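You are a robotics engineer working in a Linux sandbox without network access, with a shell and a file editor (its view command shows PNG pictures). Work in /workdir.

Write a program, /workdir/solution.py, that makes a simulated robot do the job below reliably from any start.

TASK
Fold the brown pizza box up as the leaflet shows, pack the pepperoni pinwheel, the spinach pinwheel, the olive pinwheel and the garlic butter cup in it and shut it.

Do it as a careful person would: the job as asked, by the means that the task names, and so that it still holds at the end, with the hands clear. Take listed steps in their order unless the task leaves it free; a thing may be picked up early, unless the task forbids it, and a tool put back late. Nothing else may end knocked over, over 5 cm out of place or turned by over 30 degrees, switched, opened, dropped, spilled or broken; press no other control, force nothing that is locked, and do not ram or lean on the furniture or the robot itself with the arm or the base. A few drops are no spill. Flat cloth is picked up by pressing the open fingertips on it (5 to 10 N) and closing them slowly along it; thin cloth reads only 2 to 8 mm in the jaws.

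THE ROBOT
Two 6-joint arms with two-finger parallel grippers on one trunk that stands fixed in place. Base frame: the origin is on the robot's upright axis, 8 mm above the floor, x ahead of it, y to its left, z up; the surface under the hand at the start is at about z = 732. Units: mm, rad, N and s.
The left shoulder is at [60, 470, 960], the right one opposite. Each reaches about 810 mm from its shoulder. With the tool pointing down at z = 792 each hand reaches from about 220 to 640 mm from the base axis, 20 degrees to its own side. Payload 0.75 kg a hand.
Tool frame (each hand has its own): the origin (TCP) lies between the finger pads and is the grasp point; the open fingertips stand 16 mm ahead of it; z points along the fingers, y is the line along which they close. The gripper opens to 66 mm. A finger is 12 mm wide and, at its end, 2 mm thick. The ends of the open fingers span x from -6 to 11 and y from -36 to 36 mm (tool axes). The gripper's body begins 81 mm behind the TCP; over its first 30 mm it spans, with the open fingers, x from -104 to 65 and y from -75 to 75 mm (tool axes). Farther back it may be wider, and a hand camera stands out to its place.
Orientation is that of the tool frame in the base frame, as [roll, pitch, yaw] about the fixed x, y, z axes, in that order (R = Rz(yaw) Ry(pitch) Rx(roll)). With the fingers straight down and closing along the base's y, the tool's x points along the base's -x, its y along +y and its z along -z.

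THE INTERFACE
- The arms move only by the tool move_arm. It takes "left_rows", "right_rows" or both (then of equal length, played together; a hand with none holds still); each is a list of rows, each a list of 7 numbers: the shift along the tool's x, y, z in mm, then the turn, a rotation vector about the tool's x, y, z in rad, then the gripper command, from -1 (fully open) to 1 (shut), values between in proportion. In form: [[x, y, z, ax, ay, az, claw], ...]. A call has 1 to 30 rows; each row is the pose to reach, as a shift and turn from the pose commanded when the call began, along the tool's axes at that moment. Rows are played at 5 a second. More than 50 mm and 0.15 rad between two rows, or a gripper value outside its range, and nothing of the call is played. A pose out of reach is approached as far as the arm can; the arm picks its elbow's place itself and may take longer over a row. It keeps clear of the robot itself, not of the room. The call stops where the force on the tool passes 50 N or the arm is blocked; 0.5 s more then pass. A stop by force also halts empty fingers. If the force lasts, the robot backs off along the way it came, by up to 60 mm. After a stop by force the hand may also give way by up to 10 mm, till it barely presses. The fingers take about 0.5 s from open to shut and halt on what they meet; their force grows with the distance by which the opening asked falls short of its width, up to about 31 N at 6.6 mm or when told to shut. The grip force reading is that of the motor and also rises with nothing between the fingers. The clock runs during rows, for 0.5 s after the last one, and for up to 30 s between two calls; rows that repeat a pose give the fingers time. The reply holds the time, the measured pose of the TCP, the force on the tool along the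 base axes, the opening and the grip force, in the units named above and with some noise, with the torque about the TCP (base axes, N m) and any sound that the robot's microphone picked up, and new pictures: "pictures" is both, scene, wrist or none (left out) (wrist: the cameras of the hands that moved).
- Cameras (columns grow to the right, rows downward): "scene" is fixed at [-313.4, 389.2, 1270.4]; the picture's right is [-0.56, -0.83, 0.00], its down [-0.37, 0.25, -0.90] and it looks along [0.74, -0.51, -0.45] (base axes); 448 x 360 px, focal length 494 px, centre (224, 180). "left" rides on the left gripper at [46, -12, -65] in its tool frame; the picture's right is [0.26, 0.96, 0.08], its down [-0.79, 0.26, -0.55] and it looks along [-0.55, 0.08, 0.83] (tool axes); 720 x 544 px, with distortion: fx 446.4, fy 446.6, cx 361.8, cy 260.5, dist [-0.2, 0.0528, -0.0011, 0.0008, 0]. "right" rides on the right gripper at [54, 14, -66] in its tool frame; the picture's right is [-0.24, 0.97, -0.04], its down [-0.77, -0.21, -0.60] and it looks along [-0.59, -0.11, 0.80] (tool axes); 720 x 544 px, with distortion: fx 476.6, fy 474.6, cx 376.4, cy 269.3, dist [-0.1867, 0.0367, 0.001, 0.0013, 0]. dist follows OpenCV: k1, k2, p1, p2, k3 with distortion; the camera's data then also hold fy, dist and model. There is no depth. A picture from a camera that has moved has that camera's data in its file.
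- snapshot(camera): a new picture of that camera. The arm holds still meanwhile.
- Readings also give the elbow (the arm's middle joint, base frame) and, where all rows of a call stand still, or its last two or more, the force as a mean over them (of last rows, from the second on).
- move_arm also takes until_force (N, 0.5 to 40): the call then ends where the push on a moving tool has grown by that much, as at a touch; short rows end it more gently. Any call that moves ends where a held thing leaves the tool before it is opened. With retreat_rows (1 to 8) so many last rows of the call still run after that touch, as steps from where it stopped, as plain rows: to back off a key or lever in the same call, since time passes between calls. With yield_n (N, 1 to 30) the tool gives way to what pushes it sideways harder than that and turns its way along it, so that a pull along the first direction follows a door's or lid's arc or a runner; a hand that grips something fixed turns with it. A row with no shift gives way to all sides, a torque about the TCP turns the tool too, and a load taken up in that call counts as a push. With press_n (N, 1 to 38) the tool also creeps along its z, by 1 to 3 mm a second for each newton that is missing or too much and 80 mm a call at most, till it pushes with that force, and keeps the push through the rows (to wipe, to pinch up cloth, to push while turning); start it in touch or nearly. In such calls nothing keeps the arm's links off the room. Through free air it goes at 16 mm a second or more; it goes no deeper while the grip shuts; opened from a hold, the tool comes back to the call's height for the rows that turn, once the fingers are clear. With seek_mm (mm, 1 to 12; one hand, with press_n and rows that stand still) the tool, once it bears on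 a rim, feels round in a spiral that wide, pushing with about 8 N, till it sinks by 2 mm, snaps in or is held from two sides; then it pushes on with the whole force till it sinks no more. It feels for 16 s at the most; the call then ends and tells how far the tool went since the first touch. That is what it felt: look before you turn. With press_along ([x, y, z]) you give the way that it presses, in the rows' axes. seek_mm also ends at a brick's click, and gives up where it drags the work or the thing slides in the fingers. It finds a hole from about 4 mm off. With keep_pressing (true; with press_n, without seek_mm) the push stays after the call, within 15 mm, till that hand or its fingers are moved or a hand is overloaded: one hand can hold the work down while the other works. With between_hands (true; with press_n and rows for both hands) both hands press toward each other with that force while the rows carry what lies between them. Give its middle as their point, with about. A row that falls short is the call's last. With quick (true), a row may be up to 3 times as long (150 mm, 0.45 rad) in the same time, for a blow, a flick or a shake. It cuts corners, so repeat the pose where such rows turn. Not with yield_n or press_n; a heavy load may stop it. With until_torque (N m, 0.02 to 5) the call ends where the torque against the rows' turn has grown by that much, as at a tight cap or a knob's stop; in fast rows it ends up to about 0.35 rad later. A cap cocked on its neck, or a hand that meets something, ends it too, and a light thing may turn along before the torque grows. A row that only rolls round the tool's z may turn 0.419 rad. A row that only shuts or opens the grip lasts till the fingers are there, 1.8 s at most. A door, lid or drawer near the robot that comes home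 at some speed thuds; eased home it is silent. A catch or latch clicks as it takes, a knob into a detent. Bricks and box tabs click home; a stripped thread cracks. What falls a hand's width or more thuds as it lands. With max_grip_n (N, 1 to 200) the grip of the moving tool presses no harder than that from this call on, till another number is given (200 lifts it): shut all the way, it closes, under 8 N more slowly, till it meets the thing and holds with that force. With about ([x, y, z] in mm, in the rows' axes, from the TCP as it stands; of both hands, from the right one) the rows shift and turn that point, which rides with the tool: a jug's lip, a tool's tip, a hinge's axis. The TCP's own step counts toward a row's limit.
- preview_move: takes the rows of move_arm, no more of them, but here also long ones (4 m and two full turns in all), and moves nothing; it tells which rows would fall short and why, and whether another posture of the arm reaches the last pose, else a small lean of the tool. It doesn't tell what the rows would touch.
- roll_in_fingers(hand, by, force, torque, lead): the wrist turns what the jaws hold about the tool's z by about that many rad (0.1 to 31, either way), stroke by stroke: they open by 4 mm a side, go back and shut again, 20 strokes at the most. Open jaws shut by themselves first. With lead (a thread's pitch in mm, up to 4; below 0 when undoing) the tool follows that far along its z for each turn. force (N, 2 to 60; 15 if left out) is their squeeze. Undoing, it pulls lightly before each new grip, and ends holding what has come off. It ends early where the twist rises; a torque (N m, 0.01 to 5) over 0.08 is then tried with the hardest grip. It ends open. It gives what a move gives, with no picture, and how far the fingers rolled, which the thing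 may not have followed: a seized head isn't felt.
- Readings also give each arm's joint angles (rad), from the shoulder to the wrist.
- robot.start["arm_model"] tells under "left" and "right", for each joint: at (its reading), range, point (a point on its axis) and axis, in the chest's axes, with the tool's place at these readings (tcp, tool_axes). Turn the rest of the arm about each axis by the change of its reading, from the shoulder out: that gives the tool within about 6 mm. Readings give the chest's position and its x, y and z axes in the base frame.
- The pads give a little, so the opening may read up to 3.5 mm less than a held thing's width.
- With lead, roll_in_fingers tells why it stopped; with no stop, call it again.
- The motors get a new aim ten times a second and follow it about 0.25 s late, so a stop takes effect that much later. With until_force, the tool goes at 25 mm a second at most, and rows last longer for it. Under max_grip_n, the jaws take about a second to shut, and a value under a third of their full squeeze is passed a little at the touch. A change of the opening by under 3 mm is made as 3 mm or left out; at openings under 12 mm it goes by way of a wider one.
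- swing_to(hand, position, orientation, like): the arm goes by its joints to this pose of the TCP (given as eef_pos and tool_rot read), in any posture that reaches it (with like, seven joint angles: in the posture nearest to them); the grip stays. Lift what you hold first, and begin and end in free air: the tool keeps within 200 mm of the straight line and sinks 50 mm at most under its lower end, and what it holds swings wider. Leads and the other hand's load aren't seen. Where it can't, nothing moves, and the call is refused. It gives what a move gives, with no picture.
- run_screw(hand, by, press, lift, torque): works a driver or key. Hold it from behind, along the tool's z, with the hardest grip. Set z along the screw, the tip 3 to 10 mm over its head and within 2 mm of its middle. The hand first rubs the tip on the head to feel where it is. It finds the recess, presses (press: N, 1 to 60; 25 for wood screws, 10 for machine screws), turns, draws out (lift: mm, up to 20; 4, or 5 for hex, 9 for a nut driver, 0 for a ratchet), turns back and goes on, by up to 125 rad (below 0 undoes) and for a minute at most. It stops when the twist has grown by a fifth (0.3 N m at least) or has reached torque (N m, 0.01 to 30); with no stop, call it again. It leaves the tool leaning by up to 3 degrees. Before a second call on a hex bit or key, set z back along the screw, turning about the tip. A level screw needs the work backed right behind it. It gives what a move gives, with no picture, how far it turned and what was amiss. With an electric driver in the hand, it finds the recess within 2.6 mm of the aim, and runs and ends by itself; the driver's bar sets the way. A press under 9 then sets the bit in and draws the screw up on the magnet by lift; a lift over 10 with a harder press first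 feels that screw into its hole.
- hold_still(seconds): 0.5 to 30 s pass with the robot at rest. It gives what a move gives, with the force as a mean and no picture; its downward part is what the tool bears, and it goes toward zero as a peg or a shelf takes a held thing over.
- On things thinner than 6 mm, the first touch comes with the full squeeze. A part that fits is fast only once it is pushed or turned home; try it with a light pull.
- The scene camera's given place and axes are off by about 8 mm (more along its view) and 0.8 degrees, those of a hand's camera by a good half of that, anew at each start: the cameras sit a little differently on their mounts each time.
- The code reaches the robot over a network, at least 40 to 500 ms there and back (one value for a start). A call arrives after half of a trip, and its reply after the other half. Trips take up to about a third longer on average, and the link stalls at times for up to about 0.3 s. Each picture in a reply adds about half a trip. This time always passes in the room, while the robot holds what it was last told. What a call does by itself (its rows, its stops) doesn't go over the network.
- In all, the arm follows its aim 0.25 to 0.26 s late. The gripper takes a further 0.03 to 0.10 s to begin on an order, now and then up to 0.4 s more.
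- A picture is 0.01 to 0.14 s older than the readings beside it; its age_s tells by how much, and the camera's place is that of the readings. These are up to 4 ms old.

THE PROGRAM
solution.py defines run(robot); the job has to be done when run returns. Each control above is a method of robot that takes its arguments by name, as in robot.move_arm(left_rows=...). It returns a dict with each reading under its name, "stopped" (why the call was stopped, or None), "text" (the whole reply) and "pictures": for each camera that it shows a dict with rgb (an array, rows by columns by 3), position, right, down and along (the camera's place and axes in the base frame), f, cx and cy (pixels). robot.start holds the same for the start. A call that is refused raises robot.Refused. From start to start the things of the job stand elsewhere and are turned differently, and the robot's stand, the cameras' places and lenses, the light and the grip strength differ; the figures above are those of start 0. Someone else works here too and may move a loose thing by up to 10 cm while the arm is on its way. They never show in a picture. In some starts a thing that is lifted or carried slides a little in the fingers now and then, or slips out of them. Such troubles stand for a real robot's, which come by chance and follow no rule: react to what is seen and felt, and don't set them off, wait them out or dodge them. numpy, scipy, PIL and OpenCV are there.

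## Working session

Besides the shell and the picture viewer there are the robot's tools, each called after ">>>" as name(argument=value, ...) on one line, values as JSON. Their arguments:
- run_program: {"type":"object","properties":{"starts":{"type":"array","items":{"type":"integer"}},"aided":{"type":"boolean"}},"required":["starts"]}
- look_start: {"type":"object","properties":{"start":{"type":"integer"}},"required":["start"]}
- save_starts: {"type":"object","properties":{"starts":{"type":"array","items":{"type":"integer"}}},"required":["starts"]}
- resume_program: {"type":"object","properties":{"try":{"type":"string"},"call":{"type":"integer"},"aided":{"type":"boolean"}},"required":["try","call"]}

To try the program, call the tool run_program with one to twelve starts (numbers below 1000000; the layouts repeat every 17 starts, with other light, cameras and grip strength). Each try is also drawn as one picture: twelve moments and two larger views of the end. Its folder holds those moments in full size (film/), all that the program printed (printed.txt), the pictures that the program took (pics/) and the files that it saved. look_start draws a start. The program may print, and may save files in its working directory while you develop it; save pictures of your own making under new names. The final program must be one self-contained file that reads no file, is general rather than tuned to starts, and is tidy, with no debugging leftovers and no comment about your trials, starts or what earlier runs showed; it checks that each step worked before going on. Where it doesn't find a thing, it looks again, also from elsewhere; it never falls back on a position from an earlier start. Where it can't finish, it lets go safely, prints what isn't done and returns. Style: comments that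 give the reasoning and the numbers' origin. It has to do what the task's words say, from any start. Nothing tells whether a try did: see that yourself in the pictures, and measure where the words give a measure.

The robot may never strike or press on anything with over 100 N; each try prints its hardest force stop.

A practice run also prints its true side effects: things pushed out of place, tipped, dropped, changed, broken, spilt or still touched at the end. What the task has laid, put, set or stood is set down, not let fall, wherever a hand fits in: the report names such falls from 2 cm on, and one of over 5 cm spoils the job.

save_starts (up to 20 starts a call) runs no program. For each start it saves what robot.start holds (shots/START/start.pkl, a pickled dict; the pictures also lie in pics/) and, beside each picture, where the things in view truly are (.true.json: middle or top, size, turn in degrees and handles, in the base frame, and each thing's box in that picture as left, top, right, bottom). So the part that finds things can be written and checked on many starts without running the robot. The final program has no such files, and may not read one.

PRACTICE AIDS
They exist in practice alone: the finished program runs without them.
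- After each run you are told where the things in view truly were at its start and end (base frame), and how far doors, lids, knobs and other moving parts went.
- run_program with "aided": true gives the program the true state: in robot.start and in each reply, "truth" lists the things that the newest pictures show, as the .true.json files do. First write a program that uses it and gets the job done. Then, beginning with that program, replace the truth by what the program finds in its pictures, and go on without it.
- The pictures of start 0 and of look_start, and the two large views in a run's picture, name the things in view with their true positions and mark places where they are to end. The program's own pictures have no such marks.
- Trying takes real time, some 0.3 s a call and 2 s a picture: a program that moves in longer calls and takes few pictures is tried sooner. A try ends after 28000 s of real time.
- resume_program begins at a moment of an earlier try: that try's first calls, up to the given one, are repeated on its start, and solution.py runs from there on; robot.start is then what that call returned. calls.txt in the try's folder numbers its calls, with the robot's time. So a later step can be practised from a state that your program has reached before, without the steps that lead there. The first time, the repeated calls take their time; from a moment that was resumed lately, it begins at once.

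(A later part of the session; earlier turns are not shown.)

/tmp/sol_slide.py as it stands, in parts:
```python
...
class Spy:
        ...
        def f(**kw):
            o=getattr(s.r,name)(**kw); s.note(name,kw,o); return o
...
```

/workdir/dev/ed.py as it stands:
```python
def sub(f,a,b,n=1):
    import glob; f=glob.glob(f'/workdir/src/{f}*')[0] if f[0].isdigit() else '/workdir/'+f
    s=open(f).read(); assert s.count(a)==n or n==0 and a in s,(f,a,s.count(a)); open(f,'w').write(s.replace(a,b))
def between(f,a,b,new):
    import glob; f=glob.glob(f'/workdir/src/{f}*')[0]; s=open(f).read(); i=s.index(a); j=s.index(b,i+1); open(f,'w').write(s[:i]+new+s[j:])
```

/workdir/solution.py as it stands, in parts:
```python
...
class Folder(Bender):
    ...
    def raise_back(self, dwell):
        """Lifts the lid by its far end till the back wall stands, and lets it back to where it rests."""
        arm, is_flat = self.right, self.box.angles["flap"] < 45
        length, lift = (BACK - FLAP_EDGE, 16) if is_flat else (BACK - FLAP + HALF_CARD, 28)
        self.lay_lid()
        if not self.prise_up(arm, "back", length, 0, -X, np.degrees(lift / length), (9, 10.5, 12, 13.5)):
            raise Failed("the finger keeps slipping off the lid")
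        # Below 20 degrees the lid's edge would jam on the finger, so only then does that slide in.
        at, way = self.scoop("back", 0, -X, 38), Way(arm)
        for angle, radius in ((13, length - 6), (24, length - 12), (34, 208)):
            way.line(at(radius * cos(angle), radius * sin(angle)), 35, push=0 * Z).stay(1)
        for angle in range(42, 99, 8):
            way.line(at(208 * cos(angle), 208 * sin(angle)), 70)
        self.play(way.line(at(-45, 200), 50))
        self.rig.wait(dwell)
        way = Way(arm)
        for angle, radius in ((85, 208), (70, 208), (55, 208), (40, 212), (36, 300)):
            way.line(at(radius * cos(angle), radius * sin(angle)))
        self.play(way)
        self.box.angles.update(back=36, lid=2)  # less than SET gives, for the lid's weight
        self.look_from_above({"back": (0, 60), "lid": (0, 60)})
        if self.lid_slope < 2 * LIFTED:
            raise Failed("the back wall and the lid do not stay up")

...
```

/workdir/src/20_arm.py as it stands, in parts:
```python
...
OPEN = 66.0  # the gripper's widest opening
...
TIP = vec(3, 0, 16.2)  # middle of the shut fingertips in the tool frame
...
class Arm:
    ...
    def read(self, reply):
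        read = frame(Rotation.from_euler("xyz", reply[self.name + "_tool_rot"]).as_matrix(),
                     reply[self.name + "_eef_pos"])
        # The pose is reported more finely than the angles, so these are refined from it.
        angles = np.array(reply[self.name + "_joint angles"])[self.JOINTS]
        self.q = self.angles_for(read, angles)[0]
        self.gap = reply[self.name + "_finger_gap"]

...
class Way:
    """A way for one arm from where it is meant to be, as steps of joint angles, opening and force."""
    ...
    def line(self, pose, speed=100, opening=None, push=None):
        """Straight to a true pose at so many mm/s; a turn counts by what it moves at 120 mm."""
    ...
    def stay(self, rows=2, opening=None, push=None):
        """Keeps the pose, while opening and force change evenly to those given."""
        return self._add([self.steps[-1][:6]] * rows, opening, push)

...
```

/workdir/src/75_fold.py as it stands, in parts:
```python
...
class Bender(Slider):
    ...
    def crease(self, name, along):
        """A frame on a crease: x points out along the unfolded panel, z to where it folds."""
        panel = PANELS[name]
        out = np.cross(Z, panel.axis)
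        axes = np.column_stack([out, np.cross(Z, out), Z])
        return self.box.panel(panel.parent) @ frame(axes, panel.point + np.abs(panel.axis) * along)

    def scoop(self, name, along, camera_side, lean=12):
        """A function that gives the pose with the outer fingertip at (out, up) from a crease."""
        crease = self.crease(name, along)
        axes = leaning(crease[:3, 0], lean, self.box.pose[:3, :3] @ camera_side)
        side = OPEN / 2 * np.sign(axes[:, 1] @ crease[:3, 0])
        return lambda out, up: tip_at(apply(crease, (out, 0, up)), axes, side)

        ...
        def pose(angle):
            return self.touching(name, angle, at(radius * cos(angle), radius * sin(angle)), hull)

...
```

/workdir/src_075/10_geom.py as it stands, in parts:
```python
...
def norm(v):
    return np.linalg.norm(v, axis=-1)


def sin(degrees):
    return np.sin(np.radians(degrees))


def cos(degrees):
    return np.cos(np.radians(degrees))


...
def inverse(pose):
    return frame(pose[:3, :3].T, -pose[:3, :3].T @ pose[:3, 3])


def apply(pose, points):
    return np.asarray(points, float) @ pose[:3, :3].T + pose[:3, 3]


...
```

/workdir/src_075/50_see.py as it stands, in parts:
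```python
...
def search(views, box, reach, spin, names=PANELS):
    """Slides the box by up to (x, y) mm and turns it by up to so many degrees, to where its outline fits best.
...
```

```bash
cd /workdir && ./lg 083_start152 'STEP open' 'DONE open' 200 | tail -11;  ./lg 083_start152 'STEP shut' 'DONE shut' 200
```

```text
[665 1674s] P prise_up:1220 r[-0 -299 74] d[-0.5 -0.4 0.1] F[1 0 3] g66.1/0.0
[666] L prise_up:1221 n50 0.91 e[-0.7 -2.8 1.3] flap:74/70
[667 1678s] P walk_under:1249 r[11 -309 4] d[-1.6 -1.3 -1.4] F[-5 -5 15] g66.1/0.1 | 377 68 750 yaw -0
[668 1683s] P walk_under:1253 r[12 -296 9] d[-0.4 4.4 1.3] F[1 -8 -4] g66.1/0.3 l[-1 4 4] d[1.4 -0.6 -0.3] F[-1 7 23] g65.7/0.1 | 377 67 750 yaw -0 lid=4 flap=74
[670 1691s] P walk_under:1254 r[2 -291 14] d[-0.6 7.3 4.1] F[6 -4 -3] g66.1/0.1 | 378 68 750 yaw 0 lid=6 flap=71
[671 1696s] P walk_under:1263 r[3 -287 39] d[1.1 4.1 5.1] F[-2 -8 -2] g66.1/0.1 l[2 6 4] d[3.6 1.1 -0.3] F[-1 7 24] g65.7/0.2 | 379 69 750 yaw 0 lid=13
[673 1708s] P raise_back:1506 r[1 -26 222] d[0.8 0.1 1.7] F[-5 -8 -1] g66.1/0.0 | back=83 lid=24 flap=70
[675 1721s] P raise_back:1511 r[-1 -313 197] d[-1.2 0.8 0.2] F[6 2 -1] g66.1/0.1 | 378 69 750 yaw 0 back=36 lid=8
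[677] L raise_back:1513 n384 0.83 e[-0.8 1.2 -0.1] back:30/36 lid:15/8 fW:92/99
[679 1732s] P open_lid:1560 l[-38 256 162] d[-2.6 -1 0.3] F[5 -3 -1] g66.1/0.0 | 377 71 750 yaw 0 back=35
[681 1734s] DONE open
STEP shut call 746
[748 1885s] P shut:1579 l[-2 105 39] d[-1.8 1.2 0.8] F[-4 2 2] g66.1/0.1 | 377 71 750 yaw 0 front=90 top=92 inner=87 lid=8 flap=70 fS=90 fBE=94 nS=90 nFE=90 nBE=94
[749 1891s] P shut:1581 r[-0 -358 141] d[-0.2 -0.4 0.3] F[2 -1 3] g66.1/0.0 | fW=99 nW=89
[751 1903s] P shut:1591 r[1 -70 53] d[1.3 1.5 2.2] F[-5 -5 4] g66.1/0.0 | 376 71 750 yaw 0 back=91 lid=65
[752 1908s] P shut:1598 l[-1 80 83] d[-0.6 0.1 1.2] F[-4 5 3] g66.1/0.1 r[1 -70 51] d[0.8 1 0.2] F[-3 -7 1] g66.1/0.1 | 375 68 750 yaw 0 lid=69 flap=107
[753 1912s] P shut:1599 r[-1 -70 45] d[-1.4 -0.3 -0.5] F[-4 -8 4] g65.7/0.1 l[-0 86 61] d[-0.3 0.5 1.4] F[-0 3 2] g66.1/0.0 | 373 68 750 yaw 0 lid=80 flap=104
[754 1915s] P shut:1602 l[1 104 39] d[0.8 0.5 0.6] F[-4 3 3] g66.1/0.0 r[-3 -69 44] d[-2.6 -0.1 -1.2] F[-3 -3 2] g66.1/0.1 | 372 69 750 yaw 0 front=89 back=89 lid=82 flap=94
[755 1918s] P shut:1604 r[-2 -67 37] d[-2.3 0.7 -3.7] F[-4 -7 12] g66.1/0.1 | 372 72 750 yaw 0 front=90 lid=93 flap=87 nBE=93
[757 1938s] P shut:1606 r[-2 -79 69] d[-1.5 -1.2 -1.7] F[3 3 -3] g66.1/0.0 | 371 72 750 yaw 0 back=88 flap=86 fBE=91 nBE=91
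[758 1943s] P shut:1607 l[-33 259 161] d[0.1 1.8 -0.5] F[0 0 -4] g66.1/0.1 r[-42 -402 164] d[-1.5 0.8 2.5] F[6 3 -2] g66.1/0.0
[763] L shut:1609 n337 0.97 e[0 -1.4 -0.1] back:89/88 lid:89/93 fW:90/99
[766 1983s] DONE shut
```

```bash
cd /workdir && ./mk all 081_152 flap && sed -i 's/((13, length - 6), (24, length - 12), (34, 208))/((13, length - 1), (24, length - 10), (34, 208))/' solution.py && grep -n '(13, length' solution.py
```

```text
resume runs/081_start152 635
1502:        for angle, radius in ((13, length - 1), (24, length - 10), (34, 208)):
```

>>> resume_program(try="081_start152", call=635, aided=true)

```text
start 152: the program ran to its end; ended at 1977 s after 131 calls; force stops 0; side effects: none; picture: runs/084_start152/film.png
truly, at the start (base frame, mm): brown pizza box middle [320.0, -168.0, 750.0], turned -178.0 degrees; pepperoni pinwheel middle [511.0, 148.0, 759.0], turned -9.0 degrees; brown pizza box inside top [320.0, -170.0, 751.0], turned -178.0 degrees; spinach pinwheel middle [319.0, 66.0, 759.0], turned -29.0 degrees; olive pinwheel middle [441.0, 13.0, 759.0], turned -143.0 degrees; garlic butter cup middle [423.0, 157.0, 759.0], turned 50.0 degrees; brown pizza box left side middle [437.0, -164.0, 750.0], turned to -0.0 degrees (shut 90.0, open 0.0); brown pizza box left front ear middle [433.0, -41.0, 750.0], turned to -0.0 degrees (shut 90.0, open 0.0); brown pizza box front wall middle [316.0, -46.0, 750.0], turned to -0.0 degrees (shut 90.0, open 0.0); brown pizza box wall top middle [315.0, -17.0, 750.0], turned to -0.0 degrees (shut 90.0, open 0.0); brown pizza box left back ear middle [442.0, -285.0, 750.0], turned to 0.0 degrees (shut 90.0, open 0.0); brown pizza box back wall middle [325.0, -290.0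, 750.0], turned to -0.0 degrees (shut 90.0, open 0.0); brown pizza box inner wall middle [314.0, 12.0, 750.0], turned to -0.0 degrees (shut 90.0, open 0.0); pizza box leaflet middle [616.0, -278.0, 881.0], turned -95.0 degrees; brown pizza box left lid wing middle [436.0, -407.0, 750.0], turned to 0.0 degrees (shut 90.0, open 0.0); brown pizza box lid middle [329.0, -407.0, 750.0], turned to 0.0 degrees (shut 90.0, open 0.0)
truly, at the end (base frame, mm): brown pizza box middle [372.0, 70.0, 750.0], turned -180.0 degrees; brown pizza box wall top middle [371.0, 163.0, 801.0], turned to 92.3 degrees (shut 90.0, open 0.0); brown pizza box front wall middle [371.0, 167.0, 776.0], turned to 89.5 degrees (shut 90.0, open 0.0); brown pizza box inner wall middle [371.0, 160.0, 776.0], turned to 86.9 degrees (shut 90.0, open 0.0); brown pizza box lid flap middle [371.0, 155.0, 778.0], turned to 86.9 degrees (shut 90.0, open 0.0); brown pizza box lid middle [372.0, 63.0, 800.0], turned to 92.9 degrees (shut 90.0, open 0.0); pizza box leaflet middle [627.0, -275.0, 881.0], turned -93.0 degrees; brown pizza box right side middle [280.0, 69.0, 776.0], turned to 89.7 degrees (shut 90.0, open 0.0); brown pizza box right lid wing middle [284.0, 65.0, 780.0], turned to 88.0 degrees (shut 90.0, open 0.0); brown pizza box left lid wing middle [456.0, 67.0, 780.0], turned to 98.6 degrees (shut 90.0, open 0.0); brown pizza box left side middle [463.0, 71.0, 776.0], turned to 89.7 degrees (shut 90.0, open 0.0); brown pizza box back wall middle [372.0, -28.0, 776.0], turned to 87.7 degrees (shut 90.0, open 0.0)
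truly, parts that move: brown pizza box left side turns from 90 (shut) to 0 (open) degrees: -0 at the start, -0 to 89.7 on the way, 89.7 at the end; brown pizza box left front ear turns from 90 (shut) to 0 (open) degrees: -0 at the start, -0 to 89.6 on the way, 89.6 at the end; brown pizza box front wall turns from 90 (shut) to 0 (open) degrees: -0 at the start, -0 to 89.5 on the way, 89.5 at the end; brown pizza box wall top turns from 90 (shut) to 0 (open) degrees: -0 at the start, -0 to 92.4 on the way, 92.3 at the end; brown pizza box left back ear turns from 90 (shut) to 0 (open) degrees: 0 at the start, 0 to 94.9 on the way, 90.7 at the end; brown pizza box back wall turns from 90 (shut) to 0 (open) degrees: -0 at the start, -0 to 90.3 on the way, 87.7 at the end; brown pizza box inner wall turns from 90 (shut) to 0 (open) degrees: -0 at the start, -0 to 86.9 on the way, 86.9 at the end; brown pizza box left lid wing turns from 90 (shut) to 0 (open) degrees: 0 at the start, 0 to 106.8 on the way, 98.6 at the end
```

```bash
cd /workdir && ./lg 084_start152 'STEP open' 'DONE open' 200 | tail -10; python3 - <<'E'
import glob,re,numpy as np
# radius of the outer tip after the lid prise
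for d in sorted(glob.glob('/workdir/runs/08[1-4]*')):
    L=open(d+'/printed.txt').read().split('\n'); o=[]
    for i,l in enumerate(L):
        if 'P raise_back' in l:
            p=[x for x in L[:i] if '] P ' in x][-1]
            if 'walk_under' in p:
                x,y,z=map(float,re.search(r' r\[(.*?)\]',p)[1].split())
                o.append('%.0f(%s)'%(np.hypot(-y+31.7-97,z-9),(re.findall(r'lid[=?](\d+)',p) or [0])[0]))
    print(d[-12:],*o)
E
```

```text
[666] L prise_up:1221 n49 0.89 e[-1.2 -3.2 1.6] flap:74/70
[667 1678s] P walk_under:1249 r[11 -308 4] d[-1.4 -0.8 -1.2] F[-6 -6 16] g66.1/0.0
[668 1683s] P walk_under:1253 r[12 -295 9] d[-0.7 5 1] F[1 -8 -4] g66.1/0.1 l[1 4 4] d[1.4 -0.4 -0.1] F[-1 7 23] g65.7/0.0 | 377 66 750 yaw -0 lid=4 flap=73
[670 1691s] P walk_under:1254 r[2 -291 14] d[-0.3 7.3 3.6] F[6 -3 -3] g66.1/0.4 | 378 66 750 yaw 0 lid=6 flap=71
[671 1696s] P walk_under:1263 r[3 -286 39] d[1 4.4 5] F[-0 -8 -3] g66.1/0.7 l[3 6 4] d[3.2 0.6 -0] F[0 6 24] g65.7/0.1 | 379 67 750 yaw 0 lid=13
[673 1708s] P raise_back:1506 r[4 -27 224] d[4 -1.3 3.8] F[-4 -7 -0] g65.7/0.1 | 378 66 750 yaw -0 back=42 lid=70 flap=75
[675 1721s] P raise_back:1511 r[-1 -313 196] d[-1.4 1.1 -0.4] F[6 2 -2] g66.1/0.1 | 379 66 750 yaw 1 back=4 lid=33 flap=70
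[677] L raise_back:1513 n276 0.92 e[-0.2 1.6 -0.1] back:-1/4 lid:37/33 fW:91/99
[679 1732s] P open_lid:1560 l[-36 258 162] d[-1.9 -2 0.2] F[6 -2 -1] g66.1/0.1 | 376 69 750 yaw 0 lid=32
[681 1734s] DONE open
081_start145 274(4) 225(13)
081_start146 274(3) 224(10)
081_start148 274(3) 214(0)
081_start152 274(3) 222(12) 226(13) 226(13)
081_start153 274(3) 227(13)
081_start154 273(3) 215(0)
081_start155 273(4) 225(7)
081_start156 273(3) 225(12)
082_start152
083_start152 224(13)
084_start152 223(13)
```

```bash
cd /workdir && python3 - <<'E'
exec(open('/workdir/dev/ed.py').read())
between('75','''        # Below 20 degrees the lid's edge would jam''','''        for angle in range(42, 99, 8):''','''        # A folded flap lets the lid ride up the finger. Drawn out again, the tip would lodge in the flap's crease.
        tips = apply(inverse(self.crease("back", 0)) @ arm.pose(), [TIP + side * OPEN / 2 * Y for side in (1, -1)])
        length = min(length, norm(tips).max() + 5)
        # Below 20 degrees the lid's edge would jam on the finger, so only then does that lie flatter and slide in.
        at, way = self.scoop("back", 0, -X, 38), Way(arm)
        for angle, radius, lean in ((13, length - 6, 38), (24, length - 12, 46), (34, 208, 44)):
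            way.line(self.scoop("back", 0, -X, lean)(radius * cos(angle), radius * sin(angle)), 35, push=0 * Z).stay(1)
''')
E
sed -n '/def raise_back/,/def lay_lid/p' src/75_fold.py; awk 'length>120' src/*.py; ./mk centre-open,shut; ./win
```

```text
    def raise_back(self, dwell):
        """Lifts the lid by its far end till the back wall stands, and lets it back to where it rests."""
        arm, is_flat = self.right, self.box.angles["flap"] < 45
        length, lift = (BACK - FLAP_EDGE, 16) if is_flat else (BACK - FLAP + HALF_CARD, 28)
        self.lay_lid()
        if not self.prise_up(arm, "back", length, 0, -X, np.degrees(lift / length), (9, 10.5, 12, 13.5)):
            raise Failed("the finger keeps slipping off the lid")
        # A folded flap lets the lid ride up the finger. Drawn out again, the tip would lodge in the flap's crease.
        tips = apply(inverse(self.crease("back", 0)) @ arm.pose(), [TIP + side * OPEN / 2 * Y for side in (1, -1)])
        length = min(length, norm(tips).max() + 5)
        # Below 20 degrees the lid's edge would jam on the finger, so only then does that lie flatter and slide in.
        at, way = self.scoop("back", 0, -X, 38), Way(arm)
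        for angle, radius, lean in ((13, length - 6, 38), (24, length - 12, 46), (34, 208, 44)):
            way.line(self.scoop("back", 0, -X, lean)(radius * cos(angle), radius * sin(angle)), 35, push=0 * Z).stay(1)
        for angle in range(42, 99, 8):
            way.line(at(208 * cos(angle), 208 * sin(angle)), 70)
        self.play(way.line(at(-45, 200), 50))
        self.rig.wait(dwell)
        way = Way(arm)
        for angle, radius in ((85, 208), (70, 208), (55, 208), (40, 212), (36, 300)):
            way.line(at(radius * cos(angle), radius * sin(angle)))
        self.play(way)
        self.box.angles.update(back=36, lid=2)  # less than SET gives, for the lid's weight
        self.look_from_above({"back": (0, 60), "lid": (0, 60)})
        if self.lid_slope < 2 * LIFTED:
            raise Failed("the back wall and the lid do not stay up")

    def lay_lid(self):
fside 365.0 105.0 3 [(21, 'l:walk_under'), (81, 'r:hold'), (76, 'l:walk_under')] best 365.0 105.0 3 [21, 81, 76]
    joint (0.13, 1, 'l:walk_under', 1, -1, -1)
nside 420.0 20.0 -11 [(82, 'r:hold'), (23, 'l:raise_panel'), (45, 'r:hold')] best 420.0 20.0 -11 [82, 23, 45]
    joint (0.07, 5, 'l:walk_under', -1, -1, 1)
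ffe 400.0 58.0 -3 [(20, 'l:bend'), (97, 'r:hold'), (87, 'l:bend')] best 400.0 58.0 -3 [20, 97, 87]
    joint (0.14, 1, 'l:bend', 1, -1, -1)
nfe 400.0 58.0 -3 [(62, 'r:hold'), (19, 'l:bend'), (49, 'r:hold')] best 400.0 58.0 -3 [62, 19, 49]
    joint (0.21, 5, 'l:bend', -1, -1, 1)
fbe 367.0 -50.0 -3 [(64, 'r:bend'), (81, 'l:hold'), (22, 'r:bend')] best 367.0 -50.0 -3 [64, 81, 22]
    joint (0.33, 1, 'r:bend', 1, 1, 1)
nbe 404.0 -50.0 1 [(53, 'l:hold'), (16, 'r:bend'), (45, 'l:hold')] best 404.0 -50.0 1 [53, 16, 45]
    joint (0.19, 5, 'r:bend', -1, 1, -1)
front 400.0 -10.0 0 [(88, 'l:walk_under'), (99, 'l:prise_up'), (69, 'r:hold')] best 400.0 -10.0 0 [88, 99, 69]
    joint (0.36, 1, 'l:walk_under', 1, -1, -1)
roll 400.0 -10.0 0 [(14, 'l:straighten'), (15, 'r:lock_tabs'), (32, 'l:bend')] best 400.0 -10.0 0 [14, 15, 32]
    joint (0.13, 1, 'l:roll_over', 1, -1, -1)
back 368.0 135.0 -3 [(18, 'r:raise_back'), (80, 'r:raise_back'), (53, 'r:walk_under')] best 368.0 135.0 -3 [18, 80, 53]
    joint (0.41, 1, 'r:raise_back', 1, 1, 1)
fwing 368.0 135.0 -3 [(16, 'r:walk_under'), (67, 'l:hold'), (10, 'r:walk_under')] best 368.0 135.0 -3 [16, 67, 10]
    joint (0.1, 1, 'r:walk_under', 1, 1, 1)
nwing 386.0 170.0 9 [(57, 'l:hold'), (17, 'r:raise_panel'), (40, 'l:hold')] best 386.0 170.0 9 [57, 17, 40]
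    joint (0.04, 5, 'r:walk_under', -1, 1, -1)
flap 388.0 175.0 0 [(81, 'l:hold'), (72, 'r:bend'), (22, 'r:walk_under')] best 388.0 175.0 0 [81, 72, 22]
    joint (0.31, 1, 'l:hold', 1, -1, 1)
open 388.0 70.0 -1 [(52, 'r:raise_back'), (53, 'r:bend'), (28, 'r:walk_under')] best 388.0 70.0 -1 [52, 53, 28]
    joint (0.48, 1, 'l:hold', 1, -1, -1)
shut 388.0 70.0 -1 [(69, 'r:shut'), (103, 'l:shut'), (90, 'r:shut')] best 388.0 70.0 -1 [69, 103, 90]
    joint (0.36, 1, 'r:shut', 1, 1, 1)
```

```bash
cd /workdir
rm -rf src_084; cp -r src src_084; cat src/*.py > solution.py && python3 -c "import ast;ast.parse(open('solution.py').read())" && wc solution.py && df -h /workdir | tail -1 && du -sh runs
```

```text
 1881 12769 98753 solution.py
/dev/vda        252G   21G   62G  25% /
19G	runs
```

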